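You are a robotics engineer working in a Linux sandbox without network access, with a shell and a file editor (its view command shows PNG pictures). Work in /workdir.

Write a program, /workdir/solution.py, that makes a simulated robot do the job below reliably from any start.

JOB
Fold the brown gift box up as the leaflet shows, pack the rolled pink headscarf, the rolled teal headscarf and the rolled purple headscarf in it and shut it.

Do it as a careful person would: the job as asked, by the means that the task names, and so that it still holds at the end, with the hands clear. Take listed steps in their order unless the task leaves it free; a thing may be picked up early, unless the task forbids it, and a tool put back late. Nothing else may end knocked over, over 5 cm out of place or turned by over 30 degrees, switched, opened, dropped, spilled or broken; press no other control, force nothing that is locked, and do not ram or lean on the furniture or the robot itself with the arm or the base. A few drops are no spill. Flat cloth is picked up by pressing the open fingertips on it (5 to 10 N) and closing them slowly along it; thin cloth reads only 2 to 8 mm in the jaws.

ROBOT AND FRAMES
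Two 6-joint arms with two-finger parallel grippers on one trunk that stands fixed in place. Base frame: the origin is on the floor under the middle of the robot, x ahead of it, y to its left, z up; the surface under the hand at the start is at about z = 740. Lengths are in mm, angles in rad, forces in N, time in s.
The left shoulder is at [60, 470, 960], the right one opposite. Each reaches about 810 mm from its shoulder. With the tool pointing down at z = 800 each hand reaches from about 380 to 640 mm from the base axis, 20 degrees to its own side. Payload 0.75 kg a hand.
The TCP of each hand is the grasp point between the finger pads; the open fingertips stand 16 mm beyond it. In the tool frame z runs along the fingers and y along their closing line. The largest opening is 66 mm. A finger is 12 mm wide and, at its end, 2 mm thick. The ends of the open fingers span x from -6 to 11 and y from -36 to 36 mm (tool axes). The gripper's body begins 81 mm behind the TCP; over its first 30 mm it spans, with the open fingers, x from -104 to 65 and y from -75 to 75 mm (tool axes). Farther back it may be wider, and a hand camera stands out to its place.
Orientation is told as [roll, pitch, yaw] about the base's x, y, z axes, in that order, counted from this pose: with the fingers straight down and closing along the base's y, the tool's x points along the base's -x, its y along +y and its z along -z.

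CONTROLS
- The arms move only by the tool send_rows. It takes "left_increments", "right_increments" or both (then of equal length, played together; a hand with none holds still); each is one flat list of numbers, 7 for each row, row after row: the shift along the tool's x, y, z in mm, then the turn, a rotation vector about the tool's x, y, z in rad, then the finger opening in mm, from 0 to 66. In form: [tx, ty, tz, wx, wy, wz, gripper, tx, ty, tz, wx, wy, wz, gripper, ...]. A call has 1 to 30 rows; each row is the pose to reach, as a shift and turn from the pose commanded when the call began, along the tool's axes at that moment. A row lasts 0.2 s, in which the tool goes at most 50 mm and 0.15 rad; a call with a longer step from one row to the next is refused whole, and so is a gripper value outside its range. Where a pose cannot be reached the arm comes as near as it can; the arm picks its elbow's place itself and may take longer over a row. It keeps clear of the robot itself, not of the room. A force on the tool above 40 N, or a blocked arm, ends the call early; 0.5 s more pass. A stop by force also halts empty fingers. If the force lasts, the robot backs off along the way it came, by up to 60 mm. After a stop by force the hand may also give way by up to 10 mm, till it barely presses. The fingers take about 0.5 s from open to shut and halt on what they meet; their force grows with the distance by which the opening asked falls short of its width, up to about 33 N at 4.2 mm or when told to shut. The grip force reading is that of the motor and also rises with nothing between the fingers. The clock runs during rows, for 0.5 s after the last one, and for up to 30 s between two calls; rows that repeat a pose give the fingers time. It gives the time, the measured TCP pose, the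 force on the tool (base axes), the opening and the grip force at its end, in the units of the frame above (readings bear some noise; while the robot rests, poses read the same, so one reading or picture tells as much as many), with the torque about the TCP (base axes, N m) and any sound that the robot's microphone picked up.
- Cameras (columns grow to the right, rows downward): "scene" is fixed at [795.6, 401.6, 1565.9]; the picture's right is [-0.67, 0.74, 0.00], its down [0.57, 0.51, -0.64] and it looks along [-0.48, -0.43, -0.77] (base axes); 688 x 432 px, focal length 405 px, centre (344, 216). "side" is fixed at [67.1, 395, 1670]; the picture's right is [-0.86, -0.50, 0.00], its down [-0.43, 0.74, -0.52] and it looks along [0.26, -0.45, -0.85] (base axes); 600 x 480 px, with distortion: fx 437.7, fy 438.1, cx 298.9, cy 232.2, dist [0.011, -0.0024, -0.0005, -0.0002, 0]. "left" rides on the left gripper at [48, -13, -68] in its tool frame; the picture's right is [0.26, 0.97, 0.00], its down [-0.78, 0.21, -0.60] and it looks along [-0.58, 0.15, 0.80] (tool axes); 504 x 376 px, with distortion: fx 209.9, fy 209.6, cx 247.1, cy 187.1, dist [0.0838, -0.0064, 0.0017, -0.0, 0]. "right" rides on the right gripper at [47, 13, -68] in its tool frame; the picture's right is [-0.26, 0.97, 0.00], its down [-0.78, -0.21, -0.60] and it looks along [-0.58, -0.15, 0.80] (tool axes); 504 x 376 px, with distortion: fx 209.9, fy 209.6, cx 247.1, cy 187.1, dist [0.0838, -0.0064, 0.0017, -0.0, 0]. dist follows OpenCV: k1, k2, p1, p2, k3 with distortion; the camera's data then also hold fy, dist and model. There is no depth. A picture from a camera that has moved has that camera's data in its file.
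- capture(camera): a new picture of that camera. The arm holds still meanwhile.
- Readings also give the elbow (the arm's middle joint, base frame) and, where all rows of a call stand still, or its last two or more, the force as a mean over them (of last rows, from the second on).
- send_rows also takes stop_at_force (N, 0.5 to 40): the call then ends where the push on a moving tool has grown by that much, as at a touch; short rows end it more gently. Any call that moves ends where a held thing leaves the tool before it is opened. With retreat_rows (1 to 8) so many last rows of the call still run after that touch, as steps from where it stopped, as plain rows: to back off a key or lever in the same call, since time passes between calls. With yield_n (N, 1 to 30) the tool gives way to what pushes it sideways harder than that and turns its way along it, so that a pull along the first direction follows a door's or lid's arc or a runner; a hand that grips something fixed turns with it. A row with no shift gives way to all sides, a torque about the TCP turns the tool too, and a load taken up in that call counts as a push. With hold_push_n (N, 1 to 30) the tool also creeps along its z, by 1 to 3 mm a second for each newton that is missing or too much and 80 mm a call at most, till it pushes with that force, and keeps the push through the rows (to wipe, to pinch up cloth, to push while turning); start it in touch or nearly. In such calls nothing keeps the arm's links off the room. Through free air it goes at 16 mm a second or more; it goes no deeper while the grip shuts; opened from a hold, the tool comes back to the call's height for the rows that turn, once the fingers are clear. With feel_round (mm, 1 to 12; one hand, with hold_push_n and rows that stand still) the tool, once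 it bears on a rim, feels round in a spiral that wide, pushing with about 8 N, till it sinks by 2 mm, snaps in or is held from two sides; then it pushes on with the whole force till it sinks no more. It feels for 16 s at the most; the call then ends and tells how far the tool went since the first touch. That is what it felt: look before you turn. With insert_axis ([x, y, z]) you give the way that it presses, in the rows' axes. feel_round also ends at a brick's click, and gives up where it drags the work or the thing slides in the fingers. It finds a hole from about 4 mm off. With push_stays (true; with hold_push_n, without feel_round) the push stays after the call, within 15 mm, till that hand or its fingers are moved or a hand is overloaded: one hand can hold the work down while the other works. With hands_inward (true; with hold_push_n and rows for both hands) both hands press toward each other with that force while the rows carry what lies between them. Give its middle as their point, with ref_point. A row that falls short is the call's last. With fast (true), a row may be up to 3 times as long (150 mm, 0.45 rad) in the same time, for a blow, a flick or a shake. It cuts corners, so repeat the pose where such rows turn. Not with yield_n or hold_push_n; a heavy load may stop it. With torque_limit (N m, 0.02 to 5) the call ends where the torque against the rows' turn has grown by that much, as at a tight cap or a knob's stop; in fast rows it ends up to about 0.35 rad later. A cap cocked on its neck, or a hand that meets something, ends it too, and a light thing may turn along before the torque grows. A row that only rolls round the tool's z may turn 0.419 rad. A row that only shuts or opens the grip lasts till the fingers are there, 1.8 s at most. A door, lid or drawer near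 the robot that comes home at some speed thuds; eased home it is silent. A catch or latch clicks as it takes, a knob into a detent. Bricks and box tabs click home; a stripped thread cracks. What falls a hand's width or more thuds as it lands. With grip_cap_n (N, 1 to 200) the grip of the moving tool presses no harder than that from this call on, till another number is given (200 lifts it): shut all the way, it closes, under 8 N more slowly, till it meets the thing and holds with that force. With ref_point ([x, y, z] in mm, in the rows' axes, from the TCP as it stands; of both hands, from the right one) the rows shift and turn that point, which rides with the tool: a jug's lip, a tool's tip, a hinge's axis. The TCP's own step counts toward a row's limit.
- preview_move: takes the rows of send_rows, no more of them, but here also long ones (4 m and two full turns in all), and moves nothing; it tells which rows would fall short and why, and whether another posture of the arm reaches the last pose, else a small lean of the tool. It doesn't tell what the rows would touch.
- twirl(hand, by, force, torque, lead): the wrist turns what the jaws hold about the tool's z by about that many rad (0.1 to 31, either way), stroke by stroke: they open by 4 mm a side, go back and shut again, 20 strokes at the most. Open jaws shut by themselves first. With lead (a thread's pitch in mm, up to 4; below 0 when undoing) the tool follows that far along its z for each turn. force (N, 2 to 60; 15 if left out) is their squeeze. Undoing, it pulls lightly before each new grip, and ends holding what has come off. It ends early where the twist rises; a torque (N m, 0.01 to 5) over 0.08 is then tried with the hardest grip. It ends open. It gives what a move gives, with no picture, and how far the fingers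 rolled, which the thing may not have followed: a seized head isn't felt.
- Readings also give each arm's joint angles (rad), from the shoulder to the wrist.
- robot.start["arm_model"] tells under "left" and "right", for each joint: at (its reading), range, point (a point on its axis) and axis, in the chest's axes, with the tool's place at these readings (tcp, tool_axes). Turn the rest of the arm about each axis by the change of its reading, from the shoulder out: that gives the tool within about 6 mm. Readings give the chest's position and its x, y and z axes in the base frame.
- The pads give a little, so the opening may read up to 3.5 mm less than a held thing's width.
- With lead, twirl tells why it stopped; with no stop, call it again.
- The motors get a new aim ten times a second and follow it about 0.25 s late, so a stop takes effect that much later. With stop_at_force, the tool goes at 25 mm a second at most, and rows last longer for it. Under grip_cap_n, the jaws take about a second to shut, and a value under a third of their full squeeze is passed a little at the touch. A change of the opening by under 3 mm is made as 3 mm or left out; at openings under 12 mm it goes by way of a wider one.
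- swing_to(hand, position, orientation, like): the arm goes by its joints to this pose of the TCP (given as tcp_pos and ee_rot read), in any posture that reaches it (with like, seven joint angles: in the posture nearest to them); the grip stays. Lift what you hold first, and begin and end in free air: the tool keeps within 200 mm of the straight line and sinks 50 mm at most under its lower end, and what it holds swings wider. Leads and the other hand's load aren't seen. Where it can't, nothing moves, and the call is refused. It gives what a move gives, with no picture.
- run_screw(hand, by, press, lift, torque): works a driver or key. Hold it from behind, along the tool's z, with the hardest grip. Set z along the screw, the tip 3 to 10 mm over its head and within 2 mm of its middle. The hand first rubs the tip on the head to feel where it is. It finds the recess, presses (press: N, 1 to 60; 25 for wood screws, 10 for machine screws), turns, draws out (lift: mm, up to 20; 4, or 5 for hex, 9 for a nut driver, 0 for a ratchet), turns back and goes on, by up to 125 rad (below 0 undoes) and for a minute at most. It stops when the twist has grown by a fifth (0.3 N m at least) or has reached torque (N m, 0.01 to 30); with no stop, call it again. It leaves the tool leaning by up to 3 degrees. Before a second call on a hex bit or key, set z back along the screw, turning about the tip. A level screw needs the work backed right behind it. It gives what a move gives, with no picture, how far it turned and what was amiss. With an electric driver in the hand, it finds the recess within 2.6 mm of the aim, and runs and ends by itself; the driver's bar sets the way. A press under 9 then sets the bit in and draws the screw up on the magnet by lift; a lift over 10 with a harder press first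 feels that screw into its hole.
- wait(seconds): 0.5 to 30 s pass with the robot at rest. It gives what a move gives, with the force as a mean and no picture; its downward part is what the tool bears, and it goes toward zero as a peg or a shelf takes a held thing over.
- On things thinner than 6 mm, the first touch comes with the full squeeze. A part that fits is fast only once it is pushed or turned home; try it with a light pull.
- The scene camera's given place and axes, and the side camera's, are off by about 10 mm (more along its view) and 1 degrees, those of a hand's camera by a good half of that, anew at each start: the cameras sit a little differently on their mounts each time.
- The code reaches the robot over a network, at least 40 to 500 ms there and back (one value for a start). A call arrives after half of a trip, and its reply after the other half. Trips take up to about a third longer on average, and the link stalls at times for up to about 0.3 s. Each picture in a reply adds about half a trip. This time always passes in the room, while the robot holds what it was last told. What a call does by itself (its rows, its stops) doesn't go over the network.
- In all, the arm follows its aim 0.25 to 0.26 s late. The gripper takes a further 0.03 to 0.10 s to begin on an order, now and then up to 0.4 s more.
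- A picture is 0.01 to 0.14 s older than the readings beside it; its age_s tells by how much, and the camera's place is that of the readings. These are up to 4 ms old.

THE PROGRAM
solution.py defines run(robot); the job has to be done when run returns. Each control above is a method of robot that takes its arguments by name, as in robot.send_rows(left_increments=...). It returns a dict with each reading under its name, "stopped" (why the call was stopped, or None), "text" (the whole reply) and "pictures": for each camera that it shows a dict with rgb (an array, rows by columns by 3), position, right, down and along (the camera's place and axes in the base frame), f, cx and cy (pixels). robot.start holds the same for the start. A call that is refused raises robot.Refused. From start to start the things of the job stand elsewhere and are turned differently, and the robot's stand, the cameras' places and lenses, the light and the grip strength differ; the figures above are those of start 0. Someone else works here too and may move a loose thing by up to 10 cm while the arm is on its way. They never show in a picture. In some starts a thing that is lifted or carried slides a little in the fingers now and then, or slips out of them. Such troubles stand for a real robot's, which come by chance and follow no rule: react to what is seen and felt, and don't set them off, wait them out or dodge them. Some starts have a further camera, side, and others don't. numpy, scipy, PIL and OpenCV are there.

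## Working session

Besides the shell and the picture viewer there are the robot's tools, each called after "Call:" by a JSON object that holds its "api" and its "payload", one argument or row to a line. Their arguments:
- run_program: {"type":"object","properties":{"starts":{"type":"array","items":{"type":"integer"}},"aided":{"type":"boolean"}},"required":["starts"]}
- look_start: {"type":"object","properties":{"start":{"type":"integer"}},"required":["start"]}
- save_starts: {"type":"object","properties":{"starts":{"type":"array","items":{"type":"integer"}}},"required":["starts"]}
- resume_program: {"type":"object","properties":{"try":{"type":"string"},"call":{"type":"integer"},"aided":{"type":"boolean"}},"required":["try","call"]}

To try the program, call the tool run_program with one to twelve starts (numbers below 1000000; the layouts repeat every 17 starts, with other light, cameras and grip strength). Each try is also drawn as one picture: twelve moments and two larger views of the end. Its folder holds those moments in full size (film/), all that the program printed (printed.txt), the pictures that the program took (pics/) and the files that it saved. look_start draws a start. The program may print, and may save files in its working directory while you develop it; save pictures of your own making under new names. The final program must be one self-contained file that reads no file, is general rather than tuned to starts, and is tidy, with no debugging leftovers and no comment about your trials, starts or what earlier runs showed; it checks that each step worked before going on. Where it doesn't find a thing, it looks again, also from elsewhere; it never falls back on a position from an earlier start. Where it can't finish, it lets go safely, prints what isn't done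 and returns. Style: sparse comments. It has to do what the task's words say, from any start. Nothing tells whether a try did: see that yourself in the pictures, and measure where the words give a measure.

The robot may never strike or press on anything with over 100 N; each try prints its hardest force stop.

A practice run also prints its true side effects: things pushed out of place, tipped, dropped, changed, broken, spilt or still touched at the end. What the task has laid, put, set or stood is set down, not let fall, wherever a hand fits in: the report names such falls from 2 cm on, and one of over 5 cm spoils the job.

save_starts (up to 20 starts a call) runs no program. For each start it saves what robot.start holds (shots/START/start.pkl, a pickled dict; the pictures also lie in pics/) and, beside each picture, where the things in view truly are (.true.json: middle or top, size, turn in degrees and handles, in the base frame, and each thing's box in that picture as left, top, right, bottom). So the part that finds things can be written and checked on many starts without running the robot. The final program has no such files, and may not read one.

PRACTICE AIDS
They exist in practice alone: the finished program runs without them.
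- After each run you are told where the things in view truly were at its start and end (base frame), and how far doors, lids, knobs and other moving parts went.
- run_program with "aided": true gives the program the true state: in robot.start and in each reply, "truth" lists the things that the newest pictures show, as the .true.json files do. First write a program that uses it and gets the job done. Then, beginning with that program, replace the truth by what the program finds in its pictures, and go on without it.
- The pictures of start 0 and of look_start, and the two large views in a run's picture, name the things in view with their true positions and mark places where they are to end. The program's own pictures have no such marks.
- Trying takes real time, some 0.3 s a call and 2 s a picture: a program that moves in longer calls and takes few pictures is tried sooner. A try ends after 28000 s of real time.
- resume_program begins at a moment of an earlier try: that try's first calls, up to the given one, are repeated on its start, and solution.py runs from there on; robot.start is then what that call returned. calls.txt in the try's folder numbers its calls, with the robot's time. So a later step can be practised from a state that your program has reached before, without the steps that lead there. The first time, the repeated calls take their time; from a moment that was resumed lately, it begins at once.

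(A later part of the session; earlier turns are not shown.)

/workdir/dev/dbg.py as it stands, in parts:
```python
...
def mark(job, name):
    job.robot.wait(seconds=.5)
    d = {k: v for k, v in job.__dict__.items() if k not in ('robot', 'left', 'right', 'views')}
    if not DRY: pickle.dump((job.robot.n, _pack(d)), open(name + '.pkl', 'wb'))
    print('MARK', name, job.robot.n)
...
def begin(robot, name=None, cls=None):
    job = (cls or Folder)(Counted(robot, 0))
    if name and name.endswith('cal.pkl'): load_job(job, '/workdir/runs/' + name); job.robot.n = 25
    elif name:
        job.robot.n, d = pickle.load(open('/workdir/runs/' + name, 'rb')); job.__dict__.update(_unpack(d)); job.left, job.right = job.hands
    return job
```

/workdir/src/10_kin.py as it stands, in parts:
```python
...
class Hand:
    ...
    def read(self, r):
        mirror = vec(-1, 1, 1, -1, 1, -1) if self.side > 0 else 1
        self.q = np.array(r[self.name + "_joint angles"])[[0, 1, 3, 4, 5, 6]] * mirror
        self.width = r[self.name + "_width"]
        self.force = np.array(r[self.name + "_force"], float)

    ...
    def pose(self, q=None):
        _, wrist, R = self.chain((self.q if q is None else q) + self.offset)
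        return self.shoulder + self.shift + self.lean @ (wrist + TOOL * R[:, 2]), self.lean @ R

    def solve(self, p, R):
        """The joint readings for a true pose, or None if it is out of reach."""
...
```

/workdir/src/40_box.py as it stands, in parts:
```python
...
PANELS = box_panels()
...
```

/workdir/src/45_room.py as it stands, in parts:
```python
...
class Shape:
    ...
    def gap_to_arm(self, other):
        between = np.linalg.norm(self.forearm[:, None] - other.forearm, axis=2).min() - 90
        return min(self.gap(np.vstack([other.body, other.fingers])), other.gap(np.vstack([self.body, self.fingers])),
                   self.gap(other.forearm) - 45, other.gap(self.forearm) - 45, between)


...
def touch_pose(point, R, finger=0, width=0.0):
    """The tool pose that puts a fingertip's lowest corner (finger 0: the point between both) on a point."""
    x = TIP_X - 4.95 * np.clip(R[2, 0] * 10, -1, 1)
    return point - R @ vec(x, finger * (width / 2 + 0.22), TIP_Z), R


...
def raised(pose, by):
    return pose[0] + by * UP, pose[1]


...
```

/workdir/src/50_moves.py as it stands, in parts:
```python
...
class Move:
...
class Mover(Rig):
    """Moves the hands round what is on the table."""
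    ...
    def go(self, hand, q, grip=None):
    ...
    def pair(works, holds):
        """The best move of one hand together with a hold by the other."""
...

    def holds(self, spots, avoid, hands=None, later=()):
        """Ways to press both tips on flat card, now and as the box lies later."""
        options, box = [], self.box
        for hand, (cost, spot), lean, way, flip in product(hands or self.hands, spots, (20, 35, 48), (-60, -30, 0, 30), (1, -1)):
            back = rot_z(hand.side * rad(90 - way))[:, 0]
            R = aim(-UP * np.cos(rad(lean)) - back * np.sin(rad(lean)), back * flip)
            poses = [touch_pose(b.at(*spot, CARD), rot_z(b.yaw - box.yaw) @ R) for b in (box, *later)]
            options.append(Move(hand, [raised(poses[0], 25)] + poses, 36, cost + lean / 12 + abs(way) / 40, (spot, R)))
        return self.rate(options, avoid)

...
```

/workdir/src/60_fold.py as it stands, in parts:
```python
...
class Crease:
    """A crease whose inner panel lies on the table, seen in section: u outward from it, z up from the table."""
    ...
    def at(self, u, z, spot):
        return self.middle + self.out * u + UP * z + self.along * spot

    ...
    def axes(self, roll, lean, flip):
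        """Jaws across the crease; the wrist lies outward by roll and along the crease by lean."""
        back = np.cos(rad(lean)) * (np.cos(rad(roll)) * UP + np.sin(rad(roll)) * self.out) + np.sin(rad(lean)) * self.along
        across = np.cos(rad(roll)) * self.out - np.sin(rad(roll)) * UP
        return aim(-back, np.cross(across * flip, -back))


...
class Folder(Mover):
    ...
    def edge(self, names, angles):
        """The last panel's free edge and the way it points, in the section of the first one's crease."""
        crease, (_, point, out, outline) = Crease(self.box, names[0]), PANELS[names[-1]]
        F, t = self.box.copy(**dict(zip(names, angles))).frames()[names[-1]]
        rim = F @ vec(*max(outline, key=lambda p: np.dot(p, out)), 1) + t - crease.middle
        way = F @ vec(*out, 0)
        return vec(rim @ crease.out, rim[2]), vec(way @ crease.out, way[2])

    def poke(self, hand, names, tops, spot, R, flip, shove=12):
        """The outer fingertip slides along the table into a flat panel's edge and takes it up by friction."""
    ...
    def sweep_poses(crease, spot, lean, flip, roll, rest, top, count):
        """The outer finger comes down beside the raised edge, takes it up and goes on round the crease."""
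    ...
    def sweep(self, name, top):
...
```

```bash
cd /workdir; cat src/60_fold.py; cat dev/dbg.py dev/exp.py dev/dry.py build.sh
```

```text
# ---------------------------------------------------------------- folding

class Crease:
    """A crease whose inner panel lies on the table, seen in section: u outward from it, z up from the table."""

    def __init__(self, box, name):
        _, point, out, outline = PANELS[name]
        self.out, self.along = box.way(*out, 0), box.way(out[1], -out[0], 0)
        reach = (np.array(outline) - point) @ out
        self.width = reach.max()
        rim = np.array(outline)[reach > self.width - 0.1] @ (out[1], -out[0])
        self.middle = box.at(*point, 0) + self.along * (rim.max() + rim.min()) / 2
        self.half = (rim.max() - rim.min()) / 2

    def at(self, u, z, spot):
        return self.middle + self.out * u + UP * z + self.along * spot

    def on_panel(self, angle, r, off=0.0):
        """A point r from the crease and off behind the panel's outer face."""
        c, s = np.cos(rad(angle)), np.sin(rad(angle))
        return r * c + (CARD / 2 + off) * s, CARD / 2 + r * s - (CARD / 2 + off) * c

    def axes(self, roll, lean, flip):
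        """Jaws across the crease; the wrist lies outward by roll and along the crease by lean."""
        back = np.cos(rad(lean)) * (np.cos(rad(roll)) * UP + np.sin(rad(roll)) * self.out) + np.sin(rad(lean)) * self.along
        across = np.cos(rad(roll)) * self.out - np.sin(rad(roll)) * UP
        return aim(-back, np.cross(across * flip, -back))


def family(name):
    return [name] + [n for child, panel in PANELS.items() if panel[0] == name for n in family(child)]


class Folder(Mover):
    def standing(self, but=(), box=None):
        """Points on the scarves and on the card that is off the table."""
        points = (box or self.box).points([n for n in PANELS if n not in but])
        return np.vstack([points[points[:, 2] > TABLE + 9]] + [s.points() for s in self.scarves.values() if s])

    def edge(self, names, angles):
        """The last panel's free edge and the way it points, in the section of the first one's crease."""
        crease, (_, point, out, outline) = Crease(self.box, names[0]), PANELS[names[-1]]
        F, t = self.box.copy(**dict(zip(names, angles))).frames()[names[-1]]
        rim = F @ vec(*max(outline, key=lambda p: np.dot(p, out)), 1) + t - crease.middle
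        way = F @ vec(*out, 0)
        return vec(rim @ crease.out, rim[2]), vec(way @ crease.out, way[2])

    def poke(self, hand, names, tops, spot, R, flip, shove=12):
        """The outer fingertip slides along the table into a flat panel's edge and takes it up by friction."""
        crease = Crease(self.box, names[0])
        pose = lambda u, z: touch_pose(crease.at(u, z, spot), R, flip, 66)
        force = lambda u, z: crease.out * u + UP * z
        edges = [self.edge(names, t * vec(*tops)) for t in np.linspace(0, 1, 9)]
        rim = edges[0][0][0]
        self.go(hand, hand.solve(*pose(rim + 7, 25)), 66)
        self.slide(hand, pose(rim + 6, 4), step=8)
        self.settle(hand, within=1.5)
        self.follow(hand, [pose(rim + u, 0.3) for u in (6, 6, 6, 3, 0, 0, 0, 0)],
                    push=[force(u, z) for u, z in ((0, -2), (0, -4), (0, -4), (-2, -4), (-4, -4), (-7, -4), (1 - shove, -3), (-shove, -3))])
        self.follow(hand, [pose(*e) for e, _ in edges],
                    push=[force(*(-shove * d + (1 + 150 * e[1] / rim ** 2) * vec(-d[1], d[0]))) for e, d in edges])
        self.debug("poked", hand, crease)
        self.unload(hand)
        top = edges[-1][0]
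        self.follow(hand, [pose(*(top + (6, 8)))] * 2 + [pose(rim + 10, top[1] + 8)], push=np.zeros(3))

    @staticmethod
    def sweep_poses(crease, spot, lean, flip, roll, rest, top, count):
        """The outer finger comes down beside the raised edge, takes it up and goes on round the crease."""
        edge = lambda angle: vec(*crease.on_panel(angle, crease.width))
        under = np.clip(edge(rest)[1] - 4.5, 2, 10)
        face = under * vec(np.tan(rad(roll + 5)), 1)
        tips = [(edge(rest) - face + (11, 30), 0), (edge(rest) - face + (9, 0), 0)]
        for angle in np.linspace(rest, top, count):
            t = np.clip((angle - 40) / 45, 0, 1)
            tips.append(((1 - t) * (edge(angle) - face - (4, 0)) + t * vec(*crease.on_panel(angle, crease.width - 10)), t))
        return [touch_pose(crease.at(*tip, spot), crease.axes(roll * (1 - t / 2), lean, flip), flip, 66) for tip, t in tips]

    def sweep(self, name, top):
        crease, rest, options = Crease(self.box, name), self.box.angles[name], []
        for hand, flip, lean, spot, roll in product(self.hands, (1, -1), (0, 15, -15, 28, -28, 38, -38), (0, 0.6, -0.6), (20, 13, 7)):
            how = spot * crease.half, lean, flip, roll
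            poses = self.sweep_poses(crease, *how, rest, top, 4)
            options.append(Move(hand, poses, 66, abs(lean) / 6 + 2 * abs(spot) - roll / 6, how))
        works = self.rate(options, self.standing(family(name)))
        swept = np.vstack([self.standing(box=self.box.copy(**{name: a})) for a in (90, top)])
        if PANELS[name][0] == "base":
            spots = [(abs(y) / 25, (x, y)) for x in (-25, 25) for y in (-45, -20, 20, 45)]
        else:
            spots = [((200 - y) / 25 if name == "flap" else abs(y - 190) / 25, (x, y)) for x in (-45, 0, 45) for y in (150, 180, 220)]
        score, work, hold = self.pair(works, self.holds(spots, swept))
        hand, (spot, lean, flip, roll) = work.hand, work.how
        self.hold(hold, 22)
        self.debug(f"sweep {name} {hand.name} {np.round(work.how)} {score:.0f}", hold.hand)
        for _ in range(3):
            if self.box.angles[name] < 8.5:
                self.poke(hand, [name], [45], spot, crease.axes(roll, lean, flip), flip)
                self.locate()
        crease = Crease(self.box, name)
        poses = self.sweep_poses(crease, *work.how, self.box.angles[name], top, int(top / 9))
        self.go(hand, hand.solve(*poses[0]), 66)
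        self.slide(hand, poses[1], step=8)
        self.settle(hand, within=1.5)
        self.follow(hand, between(poses[1], poses[2], 5) + poses[3:8])
        self.drive(hand, poses[8:], limit=28)
        self.debug("top", hand, crease)
        self.unload(hand)
        back = [p for p in poses[:1:-1] if p[0][2] > 0]
        self.follow(hand, back[:len(back) * 2 // 3])
        self.lift(hand, 45)
        self.lift(hold.hand, 25)

    def forks(self, name, spots, avoid):
        """Holds with the jaws astride a wall and the inner tip on the base."""
        crease, options = Crease(self.box, name), []
        top = crease.on_panel(self.box.angles[name], crease.width)[0] - CARD / 2
        for hand, flip, lean, (cost, spot) in product(self.hands, (1, -1), (12, -12, 22, -22, 32, -32, 44, -44), spots):
            R = crease.axes(3, lean, flip)
            tips = [(top, 80), (top, 38), (0, CARD)]
            poses = [touch_pose(crease.at(u, z, spot - np.tan(rad(lean)) * (CARD - z) * 0.5), R) for u, z in tips]
            options.append(Move(hand, poses, 40, cost + abs(lean) / 12))
        return self.rate(options, avoid)

    def fork(self, move, force=20):
        hand = move.hand
        self.go(hand, hand.solve(*move.poses[0]), 44)
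        down = between(*move.poses[:2], 12) + between(move.poses[1], raised(move.poses[2], 5), 6)
        self.follow(hand, down, np.interp(np.arange(len(down)), [0, len(down) - 5, len(down) - 1], [44, 44, 16]))
        self.follow(hand, [raised(move.poses[2], 1)] * 2, 7)
        hand.holding = self.press(hand, -UP * force)

    def unfork(self, move):
        self.unload(move.hand)
        self.follow(move.hand, [move.hand.pose()] * 2, 20, np.zeros(3))
        self.follow(move.hand, between(move.poses[2], move.poses[1], 8) + move.poses[:1], 44)

    def ear_poses(self, name, R, angles):
        side, (_, y), (_, out), outline = PANELS[name]
        touches = []
        for angle in angles:
            box = self.box.copy(**{name: angle, side: 87})
            F, t = box.frames()[name]
            touches.append(backed(touch_pose(F @ vec(np.sign(outline[0][0]) * 126, y + out * 34, 0) + t, R), box, name))
        return zip(*touches)

    def ear(self, name, top):
        options, side, first = [], PANELS[name][0], self.box.angles[name] - 22
        for hand, lean, way, yaw in product(self.hands, (0, 15, 28, 42), (-45, -20, 0, 20, 45), range(0, 360, 90)):
            if lean or not way:
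                back = rot_z(hand.side * rad(90 - way))[:, 0]
                R = aim(-UP * np.cos(rad(lean)) - back * np.sin(rad(lean)), rot_z(rad(yaw) + self.box.yaw)[:, 0])
                poses, depths = self.ear_poses(name, R, np.linspace(first, top, 4))
                options.append(Move(hand, [raised(poses[0], 30), *poses], 0, max(depths) / 4 + lean / 20, R))
        avoid = self.standing([side, name])
        works = self.rate(options, avoid)
        away = np.sign(Crease(self.box, side).along @ self.box.way(0, -PANELS[name][1][1], 0))
        score, work, hold = self.pair(works, self.forks(side, [(0, 5 * away), (2, 20 * away), (2, -10 * away)], avoid))
        hand, (poses, _) = work.hand, self.ear_poses(name, work.how, np.linspace(first, top, 17))
        self.fork(hold)
        self.debug(f"ear {name} {hand.name} {score:.0f}", hold.hand)
        self.go(hand, hand.solve(*work.poses[0]), 0)
        self.slide(hand, poses[0], step=10)
        self.settle(hand, within=2)
        self.follow(hand, poses[:8])
        self.drive(hand, poses[8:], last=1, limit=14)
        self.debug(f"top {work.how[:, 2]} {work.cost:.1f}", hand)
        self.unload(hand)
        self.follow(hand, poses[:6:-1])
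        self.lift(hand, 40)
        self.unfork(hold)

    def roll_poses(self, spot, lean, flip, count):
        """The inner finger takes the inner wall up and over; then the jaws fold it against the front wall."""
        crease, angles = Crease(self.box, "front"), self.box.angles
        rest = vec(angles["front"], angles["top"] + angles["inner"])

        def face(front, rolled, r):
            F, t = self.box.copy(front=front, top=rolled * 0.54, inner=rolled * 0.46).frames()["inner"]
            point = F @ vec(0, -126.3 - r, 0) + t - crease.middle
            return vec(point @ crease.out, point[2])

        edge = face(*rest, 45.7)
        under = np.clip(edge[1] - 3, 2, 9) * vec(0.4, 1) if rest.sum() < 60 else edge - face(*rest, 37) - (4, 0)
        keys = [(*edge - under + (24, 30), 40, 0), (*edge - under + (10, 0), 40, 0)]
        plan = vec((0, 5), (35, 15), (53, 26), (61, 42), (62, 62), (62, 80), (64, 92), (72, 100), (82, 115), (88, 140), (90, 180))
        along = lambda total: vec(*(np.interp(total, plan.sum(1), column) for column in plan.T))
        for total in np.linspace(rest.sum(), 270, count):
            front, rolled = along(total) + np.clip(1 - (total - rest.sum()) / 50, 0, 1) * (rest - along(rest.sum()))
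            t = np.clip((total - 45) / 40, 0, 1)
            tip = (1 - t) * (face(front, rolled, 45.7) - under - (4, 0)) + t * face(front, rolled, np.interp(total, (180, 240), (38, 34)))
            across = crease.on_panel(front, 36, np.interp(total, (130, 160), (12, 0))) - tip
            roll = np.clip(np.degrees(np.arctan2(-across[1], across[0])), 0, 40) if total > 130 else 40
            width = across @ (np.cos(rad(roll)), -np.sin(rad(roll))) if total > 130 else np.interp(total, (85, 120), (0, 60))
            keys.append((*tip, roll, width))
        poses = [touch_pose(crease.at(u, z, spot), crease.axes(roll, lean, flip), -flip, w) for u, z, roll, w in keys]
        return poses, vec(*[k[3] for k in keys])

    def roll(self):
        options, chain = [], ["front", "top", "inner"]
        for flip, lean, spot in product((1, -1), (0, 12, -12), (0, 20, -20)):
            poses, widths = self.roll_poses(spot, lean, flip, 8)
            options.append(Move(self.right, poses, widths, abs(lean) / 6 + abs(spot) / 10, (spot, lean, flip)))
        standing = self.standing(family("front"))
        holds = self.holds([((45 - y) / 15, (0, y)) for y in (25, 45)], standing, [self.left])
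        score, work, hold = self.pair(self.rate(options, standing), holds)
        hand, crease = work.hand, Crease(self.box, "front")
        self.hold(hold, 22)
        for _ in range(3):
            if self.edge(chain, [self.box.angles[n] for n in chain])[0][1] < 11:
                self.poke(hand, chain, [22, 18, 12], 0, crease.axes(15, 0, work.how[2]), work.how[2], 7)
                self.locate()
        poses, widths = self.roll_poses(*work.how, 40)
        self.go(hand, hand.solve(*poses[0]), 0)
        self.slide(hand, poses[1], step=8)
        self.settle(hand, within=1.5)
        self.follow(hand, between(poses[1], poses[2], 5) + poses[3:10])
        self.debug(f"roll {np.round(work.how)} {score:.0f}", hand, crease)
        for i in range(10, 42, 4):
            self.drive(hand, poses[i:i + 4], widths[i:i + 4], chunk=4, last=0)
            self.debug(str(i + 4), hand, crease, ("scene", "right"))
        self.follow(hand, poses[-1:] * 6, 6)
        self.debug("squeezed " + self.heard, hand, crease, ("scene", "right"))
        self.unload(hand)
        self.follow(hand, [hand.pose()] * 3, 30)
        self.lift(hand, 60)
        self.lift(hold.hand, 25)


import pickle
np.set_printoptions(precision=1, suppress=True, linewidth=170)
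NAMES = {'left side': 'side-', 'right side': 'side+', 'left front ear': 'front ear-', 'right front ear': 'front ear+', 'left back ear': 'back ear-',
         'right back ear': 'back ear+', 'front wall': 'front', 'wall top': 'top', 'inner wall': 'inner', 'back wall': 'back', 'lid': 'lid', 'lid flap': 'flap',
         'left lid wing': 'wing-', 'right lid wing': 'wing+', '': 'base'}
def true_things(r):
    return {NAMES.get(t['name'].replace('brown gift box', '').strip(), t['name']): t for t in r.get('truth', [])}
def truth(rig, cams=('scene',), tag='', only=None):
    T = {}
    for c in cams:
        T |= true_things(rig.robot.capture(camera=c))
    b = T.get('base', {})
    print('  T', tag, b.get('centre'), b.get('yaw'), b.get('tilt'), {k: t['now'] for k, t in T.items() if abs(t.get('now', 0)) > .4 and (not only or k in only)})
    return T
def _trouble(self, reply):
    print('  TROUBLE', [l[:150] for l in reply['text'].split('\n') if not l.startswith(('left_', 'right_', 'time', 'chest', 'truth')) and 'joints allow' not in l])
Rig.trouble = _trouble
def save_state(rig, name, **more):
    pickle.dump(([h.__dict__ for h in rig.hands], more), open(name, 'wb'))
def load_state(rig, name):
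    hs, more = pickle.load(open(name, 'rb'))
    for h, d in zip(rig.hands, hs): h.__dict__.update(d)
    return more
def jmove(rig, h, q, g=None, **kw):
    n = int(np.ceil(max(abs(q - h.goal).max() / .1, 2)))
    return rig.play({h: [(h.goal + (q - h.goal) * (k + 1) / n, h.grip if g is None else g) for k in range(n)]}, **kw)
def lpath(h, p, R, g=None, v=30):
    p0, R0 = h.pose(h.goal); r = turn_of(R0.T @ R)
    n = int(np.ceil(max(np.linalg.norm(p - p0) / v, np.linalg.norm(r) / (v / 300), 1)))
    P = [(h.solve(p0 + (p - p0) * (k + 1) / n, R0 @ turn(r * (k + 1) / n)), h.grip if g is None else g) for k in range(n)]
    assert all(q is not None for q, _ in P), 'unreachable'
    return P
def dev_calibrate(rig):
    b = true_things(rig.robot.start)['base']; box = Box(*b['centre'][:2], rad(b['yaw'])); views = []
    for h in rig.hands:
        o = rig.other(h)
        jmove(rig, o, o.solve(vec(280, o.side * 420, 1000), aim((0, 0, -1), (-1, 0, 0))))
        for dy, yaw, tilt, z in ((60, -1.7, .1, 900), (0, -.6, .3, 880), (40, .4, -.1, 920), (-30, 1.4, .35, 870), (60, 2.2, .1, 900)):
            x = rot_z(h.side * -1.0 + yaw * h.side) @ vec(-1, 0, 0)
            R = aim(-UP + x * tilt + vec(0, -h.side * .25, 0), x)
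            look = R @ vec(-.3, 0, .95); p = box.at(0, 50 + h.side * dy, 0) + look * (z + 70 - TABLE) / look[2] - R @ h.eye
            q = h.solve(p, R)
            if q is None: print('no', h.name, yaw); continue
            jmove(rig, h, q, 66); views.append(rig.picture(h))
        fit_eye(h, [v for v in views if v.hand is h])
    box2, good, mis = calibrate(rig.hands, views, box)
    print('calib', mis, box2.x - box.x, box2.y - box.y, np.degrees(box2.yaw - box.yaw))
    for h in rig.hands: print(h.offset * 1e3, h.shift, h.sag * 1e3)
    return box2
def true_box(T):
    ang = {k: t['now'] for k, t in T.items() if 'now' in t}
    b = T['base']; return ang, b
def dev_locate(job, cams=('scene',)):
    T = {}
    for c in cams: T |= true_things(job.robot.capture(camera=c))
    job.box.angles.update({k: t['now'] for k, t in T.items() if 'now' in t})
    names = [k for k in T if k in PANELS and k != 'base' and PANELS[k][0] == 'base'] 
    def err(x):
        b = Box(*x, job.box.angles); e = []
        if 'base' in T: e += [b.x - T['base']['centre'][0], b.y - T['base']['centre'][1], np.degrees(b.yaw) - T['base']['yaw']]
        for k in T:
            if k in ('side+', 'side-', 'front', 'back'): e += list(b.at(*PANELS[k][1], 0)[:2] - T[k]['pivot'][:2])
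        return e + [(x[0] - job.box.x) * 1e-3, (x[1] - job.box.y) * 1e-3, x[2] - job.box.yaw]
    x = least_squares(err, [job.box.x, job.box.y, job.box.yaw]).x + job.gauge
    job.box.x, job.box.y, job.box.yaw = x
    return T
def _debug(job, tag, hand=None, crease=None, cams=None):
    s = tag
    if hand:
        p, R = hand.pose()
        if crease:
            tips = [touch_pose(p * 0, R, f, hand.width)[0] for f in (1, -1)]
            s += ' tips ' + str(np.array(sorted([((p - t - crease.middle) @ crease.out, (p - t)[2] - TABLE) for t in tips])).ravel())
        s += f' w{hand.width:.1f} F{hand.force}'
    T = {}
    for c in cams or ((hand.name,) if hand else ('scene',)): T |= true_things(job.robot.capture(camera=c))
    b = T.get('base', {}); last = job.__dict__.setdefault('last', {})
    now = {k: t['now'] for k, t in T.items() if 'now' in t and abs(t['now'] - last.get(k, 0)) > .9}; last.update(now)
    print(s, b.get('centre'), b.get('yaw'), b.get('tilt') or '', now)
Mover.debug = _debug
def save_job(job, name='state.pkl'):
    save_state(job, name, box=vars(job.box), gauge=job.gauge, last=job.__dict__.get('last', {}), leaflet=job.leaflet and (*job.leaflet.foot[:2], np.arctan2(job.leaflet.R[1, 0], job.leaflet.R[0, 0])))
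def load_job(job, name):
    m = load_state(job, name); job.box = Box(**m['box']); job.gauge = m['gauge']; job.last = m['last']
    job.leaflet = m['leaflet'] and Leaflet(*m['leaflet'])
    for h in job.hands: h.holding = None
def dev_start(job):
    b = true_things(job.robot.start)['base']; job.box = dev_calibrate(job); job.gauge = np.zeros(3)
    mine = job.box.copy(); dev_locate(job); job.gauge = vec(mine.x - job.box.x, mine.y - job.box.y, mine.yaw - job.box.yaw); job.box = mine
    job.park(job.right, job.left)
_rate = Mover.rate

Mover.locate = lambda job: dev_locate(job, ('scene', 'right', 'left'))

class Counted:
    def __init__(s, robot, n): s.__dict__.update(r=robot, n=n, start=robot.start, Refused=robot.Refused)
    def __getattr__(s, name):
        def call(**k): s.n += 1; return getattr(s.r, name)(**k)
        return call
def _pack(o):
    if isinstance(o, dict): return {k: _pack(v) for k, v in o.items()}
    if isinstance(o, (list, tuple)): return type(o)(_pack(v) for v in o)
    if type(o).__name__ in globals() and hasattr(o, '__dict__'): return {'__class__': type(o).__name__, 'd': _pack(o.__dict__)}
    return o
def _unpack(o):
    if isinstance(o, dict) and '__class__' in o:
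        x = object.__new__(globals()[o['__class__']]); x.__dict__.update(_unpack(o['d'])); return x
    if isinstance(o, dict): return {k: _unpack(v) for k, v in o.items()}
    if isinstance(o, (list, tuple)): return type(o)(_unpack(v) for v in o)
    return o
def mark(job, name):
    job.robot.wait(seconds=.5)
    d = {k: v for k, v in job.__dict__.items() if k not in ('robot', 'left', 'right', 'views')}
    if not DRY: pickle.dump((job.robot.n, _pack(d)), open(name + '.pkl', 'wb'))
    print('MARK', name, job.robot.n)
DRY = False
def begin(robot, name=None, cls=None):
    job = (cls or Folder)(Counted(robot, 0))
    if name and name.endswith('cal.pkl'): load_job(job, '/workdir/runs/' + name); job.robot.n = 25
    elif name:
        job.robot.n, d = pickle.load(open('/workdir/runs/' + name, 'rb')); job.__dict__.update(_unpack(d)); job.left, job.right = job.hands
    return job
def run(robot):
    job = begin(robot, '023_start4/sides.pkl')
    for name in ('side+', 'side-'):
        job.locate(); job.sweep(name, 157)
    job.locate(); mark(job, 'sides')
    for name in ('front ear-', 'front ear+', 'back ear-', 'back ear+'):
        job.locate(); job.ear(name, 152 if 'front' in name else 163)
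    job.locate(); job.debug('', cams=('scene', 'left', 'right')); mark(job, 'ears')
    job.roll()
    job.park(job.right, job.left); job.locate(); job.debug('end'); mark(job, 'rolled')
import sys, pickle, runpy, numpy as np
S = runpy.run_path('/workdir/solution.py'); G = S['run'].__globals__
class Fake:
    class Refused(Exception): pass
    def __init__(s): s.start = pickle.load(open('/workdir/shots/4/start.pkl','rb')); s.r = dict(s.start, stopped=None, text='', truth=[])
    def __getattr__(s, n): return lambda **k: s.r
def note(self, reply):
    for h in self.hands: h.q = h.aimed + h.sag - h.band * h.way - h.load; h.width = h.grip; h.force = np.zeros(3)
    return reply
G['Rig'].note = note
def press(self, hand, force): return force
G['Mover'].press = press
G['truth'] = G['dev_locate'] = lambda *a, **k: {}
G['DRY'] = True
G['save_state'] = lambda *a, **k: None
F = G['Folder']
def poke(self, hand, names, tops, *a, o=F.poke):
    o(self, hand, names, tops, *a); self.box.angles.update({n: .53 * t - 3 for n, t in zip(names, tops)})
F.poke = poke
for n, f in (('sweep', lambda t: .53 * t - 3), ('ear', lambda t: .53 * t - 3)):
    def w(self, name, top, o=getattr(F, n), f=f): r = o(self, name, top); self.box.angles[name] = f(top); return r
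    setattr(F, n, w)
S['run'](Fake())
#!/bin/bash
cd /workdir; cat src/*.py "$@" > solution.py; python3 -m py_compile solution.py
```

Call:
{"api": "resume_program", "payload": {
  "try": "023_start4",
  "call": 143,
  "aided": true
}}

```text
start 4: the program ran to its end; ended at 483 s after 239 calls; force stops 0; side effects: none; picture: runs/028_start4/film.png
truly, at the start (base frame, mm): brown gift box middle [401.0, -42.0, 741.0], turned 0.0 degrees; rolled pink headscarf middle [529.0, 325.0, 752.0], turned 117.0 degrees; brown gift box inside top [401.0, -40.0, 743.0], turned 0.0 degrees; rolled teal headscarf middle [333.0, -296.0, 752.0], turned -114.0 degrees; rolled purple headscarf middle [509.0, -291.0, 752.0], turned -111.0 degrees; brown gift box left back ear middle [280.0, 53.0, 741.0], turned to 0.0 degrees (shut 90.0, open 0.0); brown gift box left lid wing middle [290.0, 147.0, 741.0], turned to 0.0 degrees (shut 90.0, open 0.0); brown gift box inner wall middle [401.0, -192.0, 741.0], turned to -0.0 degrees (shut 90.0, open 0.0); brown gift box wall top middle [401.0, -165.0, 741.0], turned to -0.0 degrees (shut 90.0, open 0.0); brown gift box left side middle [280.0, -42.0, 741.0], turned to 0.0 degrees (shut 90.0, open 0.0); brown gift box front wall middle [401.0, -137.0, 741.0], turned to -0.0 degrees (shut 90.0, open 0.0); brown gift box back wall middle [401.0, 54.0, 741.0], turned to -0.0 degrees (shut 90.0, open 0.0); brown gift box left front ear middle [281.0, -139.0, 741.0], turned to -0.0 degrees (shut 90.0, open 0.0); brown gift box lid middle [400.0, 145.0, 741.0], turned to -0.0 degrees (shut 90.0, open 0.0); brown gift box lid flap middle [400.0, 231.0, 741.0], turned to 0.0 degrees (shut 90.0, open 0.0); brown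 gift box right front ear middle [522.0, -139.0, 741.0], turned to -0.0 degrees (shut 90.0, open 0.0)
truly, at the end (base frame, mm): brown gift box middle [385.0, -26.0, 742.0], turned 5.0 degrees; rolled pink headscarf middle [529.0, 325.0, 752.0], turned 117.0 degrees; brown gift box inside top [385.0, -25.0, 743.0], turned 5.0 degrees; rolled teal headscarf middle [333.0, -296.0, 752.0], turned -114.0 degrees; rolled purple headscarf middle [509.0, -291.0, 752.0], turned -111.0 degrees; brown gift box lid flap middle [360.0, 245.0, 742.0], turned to 0.0 degrees (shut 90.0, open 0.0); brown gift box left lid wing middle [258.0, 152.0, 742.0], turned to 0.1 degrees (shut 90.0, open 0.0); brown gift box lid middle [368.0, 159.0, 742.0], turned to -0.0 degrees (shut 90.0, open 0.0); brown gift box wall top middle [394.0, -120.0, 785.0], turned to 81.2 degrees (shut 90.0, open 0.0); brown gift box inner wall middle [392.0, -99.0, 802.0], turned to 1.6 degrees (shut 90.0, open 0.0); brown gift box left front ear middle [312.0, -97.0, 775.0], turned to 98.6 degrees (shut 90.0, open 0.0); brown gift box front wall middle [393.0, -110.0, 762.0], turned to 58.5 degrees (shut 90.0, open 0.0); brown gift box right lid wing middle [477.0, 173.0, 742.0], turned to 0.1 degrees (shut 90.0, open 0.0); brown gift box left back ear middle [297.0, 37.0, 774.0], turned to 84.1 degrees (shut 90.0, open 0.0); brown gift box back wall middle [376.0, 69.0, 742.0], turned to -0.0 degrees (shut 90.0, open 0.0); brown gift box left side middle [279.0, -36.0, 764.0], turned to 66.3 degrees (shut 90.0, open 0.0)
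truly, parts that move: brown gift box left back ear turns from 90 (shut) to 0 (open) degrees: 0 at the start, -27.9 to 159.7 on the way, 84.1 at the end; brown gift box left lid wing turns from 90 (shut) to 0 (open) degrees: 0 at the start, 0 to 0.1 on the way, 0.1 at the end; brown gift box inner wall turns from 90 (shut) to 0 (open) degrees: -0 at the start, -1.3 to 13.8 on the way, 1.6 at the end; brown gift box wall top turns from 90 (shut) to 0 (open) degrees: -0 at the start, -0.1 to 142.6 on the way, 81.2 at the end; brown gift box left side turns from 90 (shut) to 0 (open) degrees: 0 at the start, 0 to 147.4 on the way, 66.3 at the end; brown gift box front wall turns from 90 (shut) to 0 (open) degrees: -0 at the start, -0 to 106.1 on the way, 58.5 at the end; brown gift box back wall turns from 90 (shut) to 0 (open) degrees: -0 at the start, -0 to 0.1 on the way, -0 at the end; brown gift box left front ear turns from 90 (shut) to 0 (open) degrees: -0 at the start, -27.9 to 170.6 on the way, 98.6 at the end
nt ear+': 76.2}
top [-0.2 -0.4 -0.9] 7.3 w0.0 F[ 3.6 -2.2 -1.6] [389.0, -28.0, 741.0] 6.0  {'side-': 76.7, 'back ear-': 159.7}
ear back ear+ left 3 w7.0 F[-0.4  0.6 18.7] [390.0, -26.0, 741.0] 6.0  {'side+': 79.8, 'back ear-': 84.2}
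top [ 0.2 -0.4 -0.9] 7.0 w0.0 F[-2.2  1.3  0.6] [390.0, -26.0, 741.0] 6.0  {'side+': 76.6, 'back ear+': 160.9}
 [386.0, -27.0, 742.0] 6.0  {'back ear+': 82.4}
MARK ears 306
poked tips [18.6 69.7 83.1 53.3] w66.1 F[ 0.1 -8.4  0.9] [387.0, -28.0, 741.0] 6.0  {'inner': 13.8, 'top': 16.0, 'front': 18.3}
poked tips [17.8 70.6 82.2 53.9] w66.1 F[ 2.8 -5.8 -1.7] [386.0, -28.0, 741.0] 5.0  {'inner': 9.3, 'top': 12.1, 'front': 23.8}
poked tips [12.8 70.4 77.2 53.7] w66.1 F[ 2.1 -3.5 -2.3] [386.0, -28.0, 741.0] 5.0  {'inner': 7.4, 'top': 10.1, 'front': 29.0}
roll [ 0  0 -1] 10 tips [68.1 62.3 68.4 62. ] w0.0 F[-0.9 -2.6 -1.6] [386.0, -27.0, 741.0] 5.0  {'front': 36.0}
14 tips [41.  81.2 41.4 80.9] w0.0 F[ 0.  -3.1 -1.7] [386.0, -27.0, 741.0] 5.0  {'front': 56.2, 'front ear+': 78.9, 'front ear-': 78.2, 'side-': 75.3}
18 tips [11.  89.4 43.  62. ] w41.7 F[-2.1 -3.3  2.3] [386.0, -27.0, 741.0] 5.0  {'inner': 6.1, 'top': 8.4, 'front': 78.3, 'front ear+': 86.2, 'front ear-': 85.9}
22 tips [-5.2 79.5 38.1 43.3] w56.0 F[-2.2 -3.6  2.2] [386.0, -27.0, 741.0] 5.0  {'front': 90.7, 'front ear+': 91.6, 'front ear-': 91.7}
26 tips [-16.6  67.   20.9  35.6] w48.4 F[-2.6 -7.6  4.9] [386.0, -27.0, 741.0] 5.0  {'top': 14.2, 'inner': 8.3, 'front': 99.4, 'front ear+': 140.7, 'front ear-': 130.0, 'side+': 75.5, 'side-': 71.8}
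30 tips [-31.5  55.6   9.   43.9] w41.7 F[-1.4 -7.   6.8] [386.0, -27.0, 741.0] 5.0  {'top': 52.2, 'inner': 10.0, 'front': 104.5, 'front ear+': 148.2, 'front ear-': 145.0, 'side+': 69.5, 'side-': 68.7}
34 tips [-35.   37.4   1.2  36.9] w35.8 F[3.1 1.1 7.4] [386.0, -27.0, 741.0] 5.0  {'top': 99.0, 'front': 106.1, 'inner': 8.1, 'front ear+': 168.9, 'front ear-': 168.9, 'side+': 66.5, 'side-': 66.3}
38 tips [-29.8  25.7  -3.6  25.5] w25.8 F[ 2.5  2.5 11.9] [386.0, -27.0, 741.0] 5.0  {'top': 124.7, 'front': 101.4, 'front ear+': 170.9, 'front ear-': 170.6, 'side+': 68.0}
42 tips [-20.9  26.4  -0.9  26.1] w19.6 F[-2.5 -0.9 13.7] [386.0, -27.0, 741.0] 5.0  {'top': 142.1, 'front': 92.4, 'inner': 0.4, 'front ear-': 168.0, 'front ear+': 168.4}
squeezed  tips [-20.9  25.3  -0.9  25.1] w19.6 F[-9.8 -7.5 26.9] [386.0, -27.0, 741.0] 5.0  {}
end [385.0, -26.0, 742.0] 5.0  {'top': 81.2, 'inner': 1.6, 'front ear-': 98.6, 'front': 58.5}
MARK rolled 382
```

```bash
cd /workdir; cat runs/028_start4/printed.txt | cut -c1-220 | head -60
```

```text
sweep side+ left [-41. -28.  -1.  20.] 8 w36.1 F[ 1.6  1.8 22.6] [378.0, -30.0, 741.0] 5.0  {'front ear-': -0.8, 'side-': 77.1, 'back ear-': -0.8}
top tips [-97.3  31.1 -31.7  20. ] w66.1 F[ 2.3  4.8 15.2] [378.0, -30.0, 741.0] 5.0  {'back ear+': -45.2, 'side+': 151.7, 'front ear+': -45.2}
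sweep side- right [-41. -15.   1.  20.] 9 w36.1 F[-1.9  3.3 22. ] [378.0, -31.0, 741.0] 5.0  {'side+': 86.7, 'back ear+': -24.4, 'front ear+': -24.3}
top tips [-95.7  33.4 -30.1  22.2] w66.1 F[-14.  -15.7  18.5] [379.0, -31.0, 741.0] 5.0  {'side-': 147.4, 'front ear-': -27.9, 'back ear-': -27.9}
MARK sides 201
ear front ear- right 4 w6.2 F[ 0.6  1.3 20.5] [379.0, -32.0, 741.0] 5.0  {'side-': 82.6, 'back ear-': -15.0, 'front ear-': -15.0}
top [-0.   0.5 -0.9] 5.3 w0.0 F[-0.2 -1.4  1.4] [379.0, -32.0, 741.0] 5.0  {'side-': 78.7, 'front ear-': 144.8}
ear front ear+ right 3 w7.3 F[-0.5 -0.6 19.9] [387.0, -29.0, 741.0] 6.0  {'front ear-': 75.4}
top [-0.   0.5 -0.9] 6.1 w0.0 F[1.  1.3 1.4] [387.0, -29.0, 741.0] 6.0  {'front ear+': 146.8, 'side+': 78.2}
ear back ear- left 3 w7.8 F[-2.  -0.8 20.9] [388.0, -28.0, 741.0] 6.0  {'front ear+': 76.2}
top [-0.2 -0.4 -0.9] 7.3 w0.0 F[ 3.6 -2.2 -1.6] [389.0, -28.0, 741.0] 6.0  {'side-': 76.7, 'back ear-': 159.7}
ear back ear+ left 3 w7.0 F[-0.4  0.6 18.7] [390.0, -26.0, 741.0] 6.0  {'side+': 79.8, 'back ear-': 84.2}
top [ 0.2 -0.4 -0.9] 7.0 w0.0 F[-2.2  1.3  0.6] [390.0, -26.0, 741.0] 6.0  {'side+': 76.6, 'back ear+': 160.9}
 [386.0, -27.0, 742.0] 6.0  {'back ear+': 82.4}
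MARK ears 306
poked tips [18.6 69.7 83.1 53.3] w66.1 F[ 0.1 -8.4  0.9] [387.0, -28.0, 741.0] 6.0  {'inner': 13.8, 'top': 16.0, 'front': 18.3}
poked tips [17.8 70.6 82.2 53.9] w66.1 F[ 2.8 -5.8 -1.7] [386.0, -28.0, 741.0] 5.0  {'inner': 9.3, 'top': 12.1, 'front': 23.8}
poked tips [12.8 70.4 77.2 53.7] w66.1 F[ 2.1 -3.5 -2.3] [386.0, -28.0, 741.0] 5.0  {'inner': 7.4, 'top': 10.1, 'front': 29.0}
roll [ 0  0 -1] 10 tips [68.1 62.3 68.4 62. ] w0.0 F[-0.9 -2.6 -1.6] [386.0, -27.0, 741.0] 5.0  {'front': 36.0}
14 tips [41.  81.2 41.4 80.9] w0.0 F[ 0.  -3.1 -1.7] [386.0, -27.0, 741.0] 5.0  {'front': 56.2, 'front ear+': 78.9, 'front ear-': 78.2, 'side-': 75.3}
18 tips [11.  89.4 43.  62. ] w41.7 F[-2.1 -3.3  2.3] [386.0, -27.0, 741.0] 5.0  {'inner': 6.1, 'top': 8.4, 'front': 78.3, 'front ear+': 86.2, 'front ear-': 85.9}
22 tips [-5.2 79.5 38.1 43.3] w56.0 F[-2.2 -3.6  2.2] [386.0, -27.0, 741.0] 5.0  {'front': 90.7, 'front ear+': 91.6, 'front ear-': 91.7}
26 tips [-16.6  67.   20.9  35.6] w48.4 F[-2.6 -7.6  4.9] [386.0, -27.0, 741.0] 5.0  {'top': 14.2, 'inner': 8.3, 'front': 99.4, 'front ear+': 140.7, 'front ear-': 130.0, 'side+': 75.5, 'side-': 71.8}
30 tips [-31.5  55.6   9.   43.9] w41.7 F[-1.4 -7.   6.8] [386.0, -27.0, 741.0] 5.0  {'top': 52.2, 'inner': 10.0, 'front': 104.5, 'front ear+': 148.2, 'front ear-': 145.0, 'side+': 69.5, 'side-': 68.7}
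34 tips [-35.   37.4   1.2  36.9] w35.8 F[3.1 1.1 7.4] [386.0, -27.0, 741.0] 5.0  {'top': 99.0, 'front': 106.1, 'inner': 8.1, 'front ear+': 168.9, 'front ear-': 168.9, 'side+': 66.5, 'side-': 66.3}
38 tips [-29.8  25.7  -3.6  25.5] w25.8 F[ 2.5  2.5 11.9] [386.0, -27.0, 741.0] 5.0  {'top': 124.7, 'front': 101.4, 'front ear+': 170.9, 'front ear-': 170.6, 'side+': 68.0}
42 tips [-20.9  26.4  -0.9  26.1] w19.6 F[-2.5 -0.9 13.7] [386.0, -27.0, 741.0] 5.0  {'top': 142.1, 'front': 92.4, 'inner': 0.4, 'front ear-': 168.0, 'front ear+': 168.4}
squeezed  tips [-20.9  25.3  -0.9  25.1] w19.6 F[-9.8 -7.5 26.9] [386.0, -27.0, 741.0] 5.0  {}
end [385.0, -26.0, 742.0] 5.0  {'top': 81.2, 'inner': 1.6, 'front ear-': 98.6, 'front': 58.5}
MARK rolled 382
```

View /workdir/runs/028_start4/film.png

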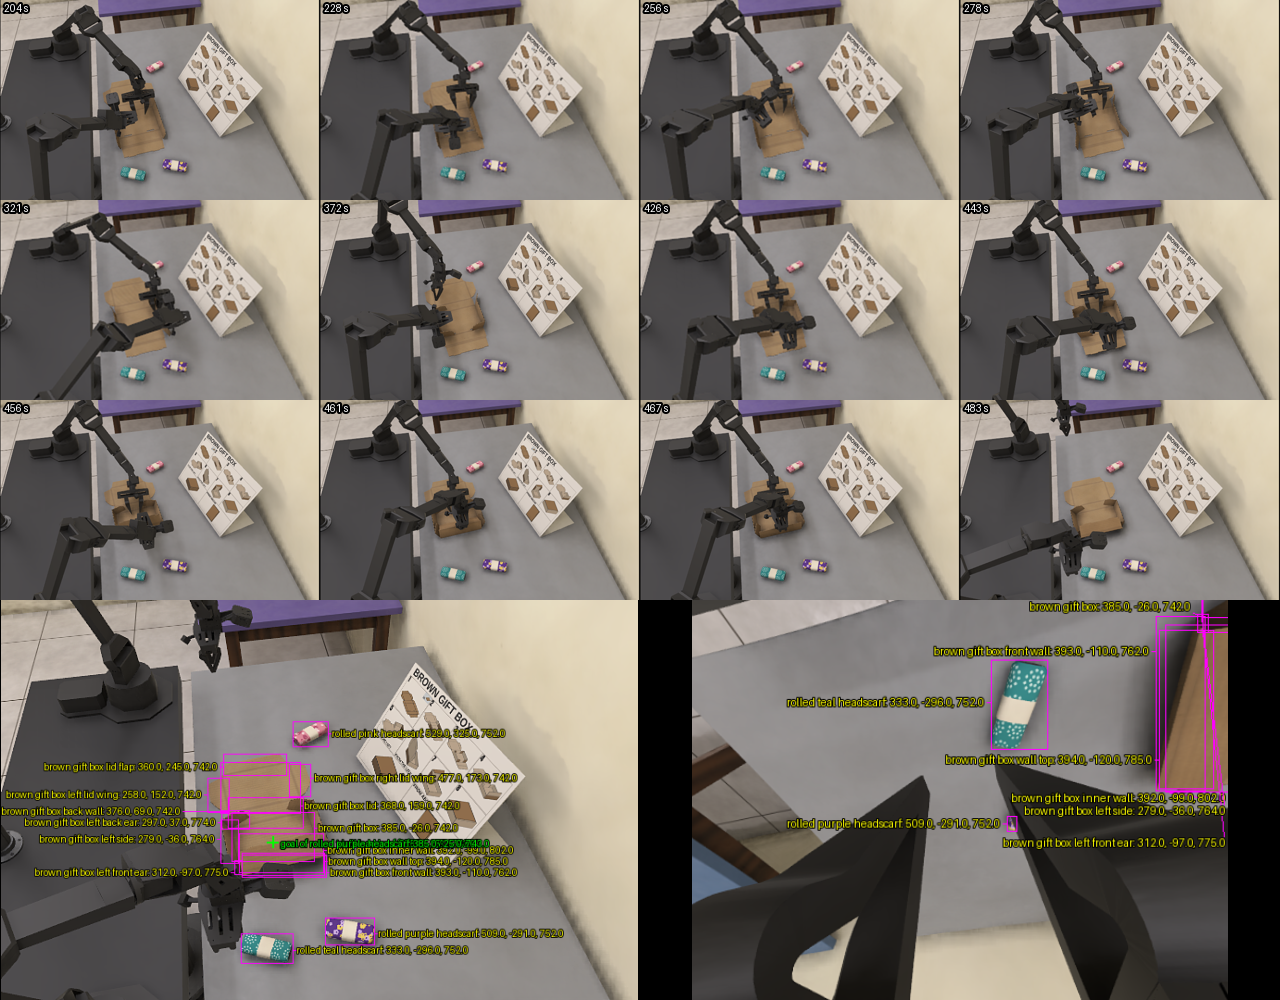

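```bash
cd /workdir
python3 - <<'E'
import re
s=open('src/60_fold.py').read()
s=s.replace('''        _, point, out, outline = PANELS[name]
        self.out,''','''        _, point, out, outline = PANELS[name]
        outline = PANELS["inner"][3] if name == "top" else outline
        self.out,''')
s=s.replace('def poke(self, hand, names, tops, spot, R, flip, shove=12):','def poke(self, hand, names, tops, spot, R, flip, shove=12, width=66):')
s=s.replace('touch_pose(crease.at(u, z, spot), R, flip, 66)','touch_pose(crease.at(u, z, spot), R, flip, width)')
s=s.replace('self.go(hand, hand.solve(*pose(rim + 7, 25)), 66)','self.go(hand, hand.solve(*pose(rim + 7, 25)), width)')
s=s.replace('def sweep_poses(crease, spot, lean, flip, roll, rest, top, count):','def sweep_poses(crease, spot, lean, flip, roll, width, rest, top, count):')
s=s.replace('lean, flip), flip, 66) for tip, t in tips]','lean, flip), flip, width) for tip, t in tips]')
s=s.replace('''        crease, rest, options = Crease(self.box, name), self.box.angles[name], []
''','''        crease, options = Crease(self.box, name), []
        chain, width = (["top", "inner"], 26) if name == "top" else ([name], 66)
        rest = lambda: sum(self.box.angles[n] for n in chain)
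''')
s=s.replace('''            how = spot * crease.half, lean, flip, roll
            poses = self.sweep_poses(crease, *how, rest, top, 4)
            options.append(Move(hand, poses, 66,''','''            how = spot * crease.half * (0.35 if name == "top" else 1), lean, flip, roll, width
            poses = self.sweep_poses(crease, *how, rest(), top, 4)
            options.append(Move(hand, poses, width,''')
s=s.replace('''        else:
            spots = [((200''','''        elif name == "top":
            spots = [(0, (0, -94))]
        else:
            spots = [((200''')
s=s.replace('score, work, hold = self.pair(works, self.holds(spots, swept))','score, work, hold = self.pair(works, self.holds(spots, swept, width=14 if name == "top" else 36))')
s=s.replace('hand, (spot, lean, flip, roll) = work.hand, work.how','hand, (spot, lean, flip, roll, _) = work.hand, work.how')
s=s.replace('''            if self.box.angles[name] < 8.5:
                self.poke(hand, [name], [45], spot, crease.axes(roll, lean, flip), flip)''','''            if rest() < 8.5:
                self.poke(hand, chain, [45, 0][:len(chain)], spot, crease.axes(roll, lean, flip), flip, width=width)''')
s=s.replace('''*work.how, self.box.angles[name], top, int(top / 9))
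        self.go(hand, hand.solve(*poses[0]), 66)''','''*work.how, rest(), top, int(top / 9))
        self.go(hand, hand.solve(*poses[0]), width)''')
open('src/60_fold.py','w').write(s)
s=open('src/50_moves.py').read()
s=s.replace('def holds(self, spots, avoid, hands=None, later=()):','def holds(self, spots, avoid, hands=None, later=(), width=36):')
s=s.replace('[raised(poses[0], 25)] + poses, 36,','[raised(poses[0], 25)] + poses, width,')
open('src/50_moves.py','w').write(s)
E
cat > dev/exp.py <<'E'
def run(robot):
    job = begin(robot, '028_start4/ears.pkl')
    job.locate(); job.sweep('top', 140)
    job.locate(); job.debug('', cams=('scene', 'left', 'right')); mark(job, 'top')
E
./build.sh dev/dbg.py dev/exp.py; sed -i 's/def poke(self, hand, names, tops, \*a, o=F.poke):/def poke(self, hand, names, tops, *a, o=F.poke, **k):/; s/o(self, hand, names, tops, \*a);/o(self, hand, names, tops, *a, **k);/' dev/dry.py; time python3 dev/dry.py
```

```text
Traceback (most recent call last):
  File "/workdir/dev/dry.py", line 23, in <module>
    S['run'](Fake())
    ~~~~~~~~^^^^^^^^
  File "/workdir/solution.py", line 1162, in run
    job.locate(); job.sweep('top', 140)
                  ~~~~~~~~~^^^^^^^^^^^^
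  File "/workdir/dev/dry.py", line 21, in w
    def w(self, name, top, o=getattr(F, n), f=f): r = o(self, name, top); self.box.angles[name] = f(top); return r
                                                      ~^^^^^^^^^^^^^^^^^
  File "/workdir/solution.py", line 900, in sweep
    score, work, hold = self.pair(works, self.holds(spots, swept, width=14 if name == "top" else 36))
                        ~~~~~~~~~^^^^^^^^^^^^^^^^^^^^^^^^^^^^^^^^^^^^^^^^^^^^^^^^^^^^^^^^^^^^^^^^^^^^
  File "/workdir/solution.py", line 725, in pair
    raise Failed("no room for both hands")
<run_path>.Failed: no room for both hands

real	0m1.235s
user	0m1.207s
sys	0m0.071s
```

```bash
cd /workdir; cat > dev/exp.py <<'E'
def run(robot):
    job = begin(robot, '028_start4/ears.pkl')
    op = Mover.pair
    def pair(works, holds):
        print(len(works), len(holds), [(m.hand.name, round(m.room)) for m in works[:5]], [(m.hand.name, round(m.room), round(m.cost,1)) for m in holds[:8]])
        for w in works[:3]:
            print(w.how, [[round(s.gap_to_arm(h.shapes[-1])) for s in w.shapes] for h in holds[:4]])
        return op(works, holds)
    job.pair = pair
    job.locate(); job.sweep('top', 140)
    job.locate(); job.debug('', cams=('scene', 'left', 'right')); mark(job, 'top')
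E
./build.sh dev/dbg.py dev/exp.py; python3 dev/dry.py 2>&1 | head -8
```

```text
71 20 [('right', 22), ('right', 22), ('right', 22), ('right', 22), ('right', 22)] [('right', 8, 2.4), ('right', 8, 2.4), ('right', 7, 1.7), ('left', 7, 2.9), ('left', 8, 4.0), ('right', 5, 1.7), ('right', 6, 3.2), ('right', 6, 3.2)]
(np.float64(0.0), 0, -1, 20, 26) [[-50, -52, -58, -68, -72, -58], [-52, -55, -61, -70, -70, -56], [-47, -46, -53, -62, -70, -73], [42, 23, 14, 13, -14, -25]]
(np.float64(0.0), 0, -1, 13, 26) [[-63, -64, -68, -82, -65, -57], [-65, -67, -70, -86, -63, -54], [-58, -58, -65, -67, -73, -66], [27, 9, -2, 4, -18, -27]]
(np.float64(19.11), 0, -1, 20, 26) [[-49, -58, -66, -64, -68, -52], [-51, -61, -68, -65, -66, -50], [-52, -47, -51, -71, -68, -66], [42, 23, 13, 15, -14, -24]]
Traceback (most recent call last):
  File "/workdir/dev/dry.py", line 23, in <module>
    S['run'](Fake())
    ~~~~~~~~^^^^^^^^
```

```bash
cd /workdir; python3 - <<'E'
s=open('src/60_fold.py').read()
s=s.replace('crease.axes(roll * (1 - t / 2), lean, flip), flip, width) for tip, t in tips]','crease.axes(roll + t * (end - roll), lean, flip), flip, width) for tip, t in tips]')
s=s.replace('''        tips = [(edge(rest) - face + (11, 30), 0)''','''        end = roll / 2 if width > 50 else 40
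        tips = [(edge(rest) - face + (11, 30), 0)''')
open('src/60_fold.py','w').write(s)
E
./build.sh dev/dbg.py dev/exp.py; python3 dev/dry.py 2>&1 | head -12
cat > dev/exp.py <<'E'
def run(robot):
    job = begin(robot, '028_start4/ears.pkl')
    job.locate(); job.sweep('top', 140)
    job.locate(); job.debug('', cams=('scene', 'left', 'right')); mark(job, 'top')
E
./build.sh dev/dbg.py dev/exp.py
```

```text
37 20 [('right', 22), ('right', 22), ('right', 22), ('right', 22), ('right', 22)] [('right', 8, 2.4), ('right', 8, 2.4), ('right', 7, 1.7), ('left', 7, 2.9), ('left', 8, 4.0), ('right', 5, 1.7), ('right', 6, 3.2), ('right', 6, 3.2)]
(np.float64(0.0), 0, -1, 20, 26) [[-50, -52, -58, -61, -51, -62], [-52, -55, -61, -63, -53, -64], [-47, -46, -53, -55, -44, -60], [42, 23, 14, 18, 2, -10]]
(np.float64(0.0), 0, -1, 13, 26) [[-63, -64, -68, -71, -51, -62], [-65, -67, -70, -72, -53, -64], [-58, -58, -65, -63, -44, -60], [27, 9, -2, 11, 2, -10]]
(np.float64(19.11), 0, -1, 20, 26) [[-49, -58, -66, -58, -53, -71], [-51, -61, -68, -59, -55, -74], [-52, -47, -51, -63, -49, -59], [42, 23, 13, 20, 3, -11]]
sweep top right [-19. -28.  -1.  20.  26.] -11 w14.0 F[0. 0. 0.] None None  {}
poked tips [-15.   43.5   9.7  34. ] w26.0 F[0. 0. 0.] None None  {}
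top tips [-51.8  47.  -31.6  30. ] w26.0 F[0. 0. 0.] None None  {}
 None None  {}
MARK top 332
```

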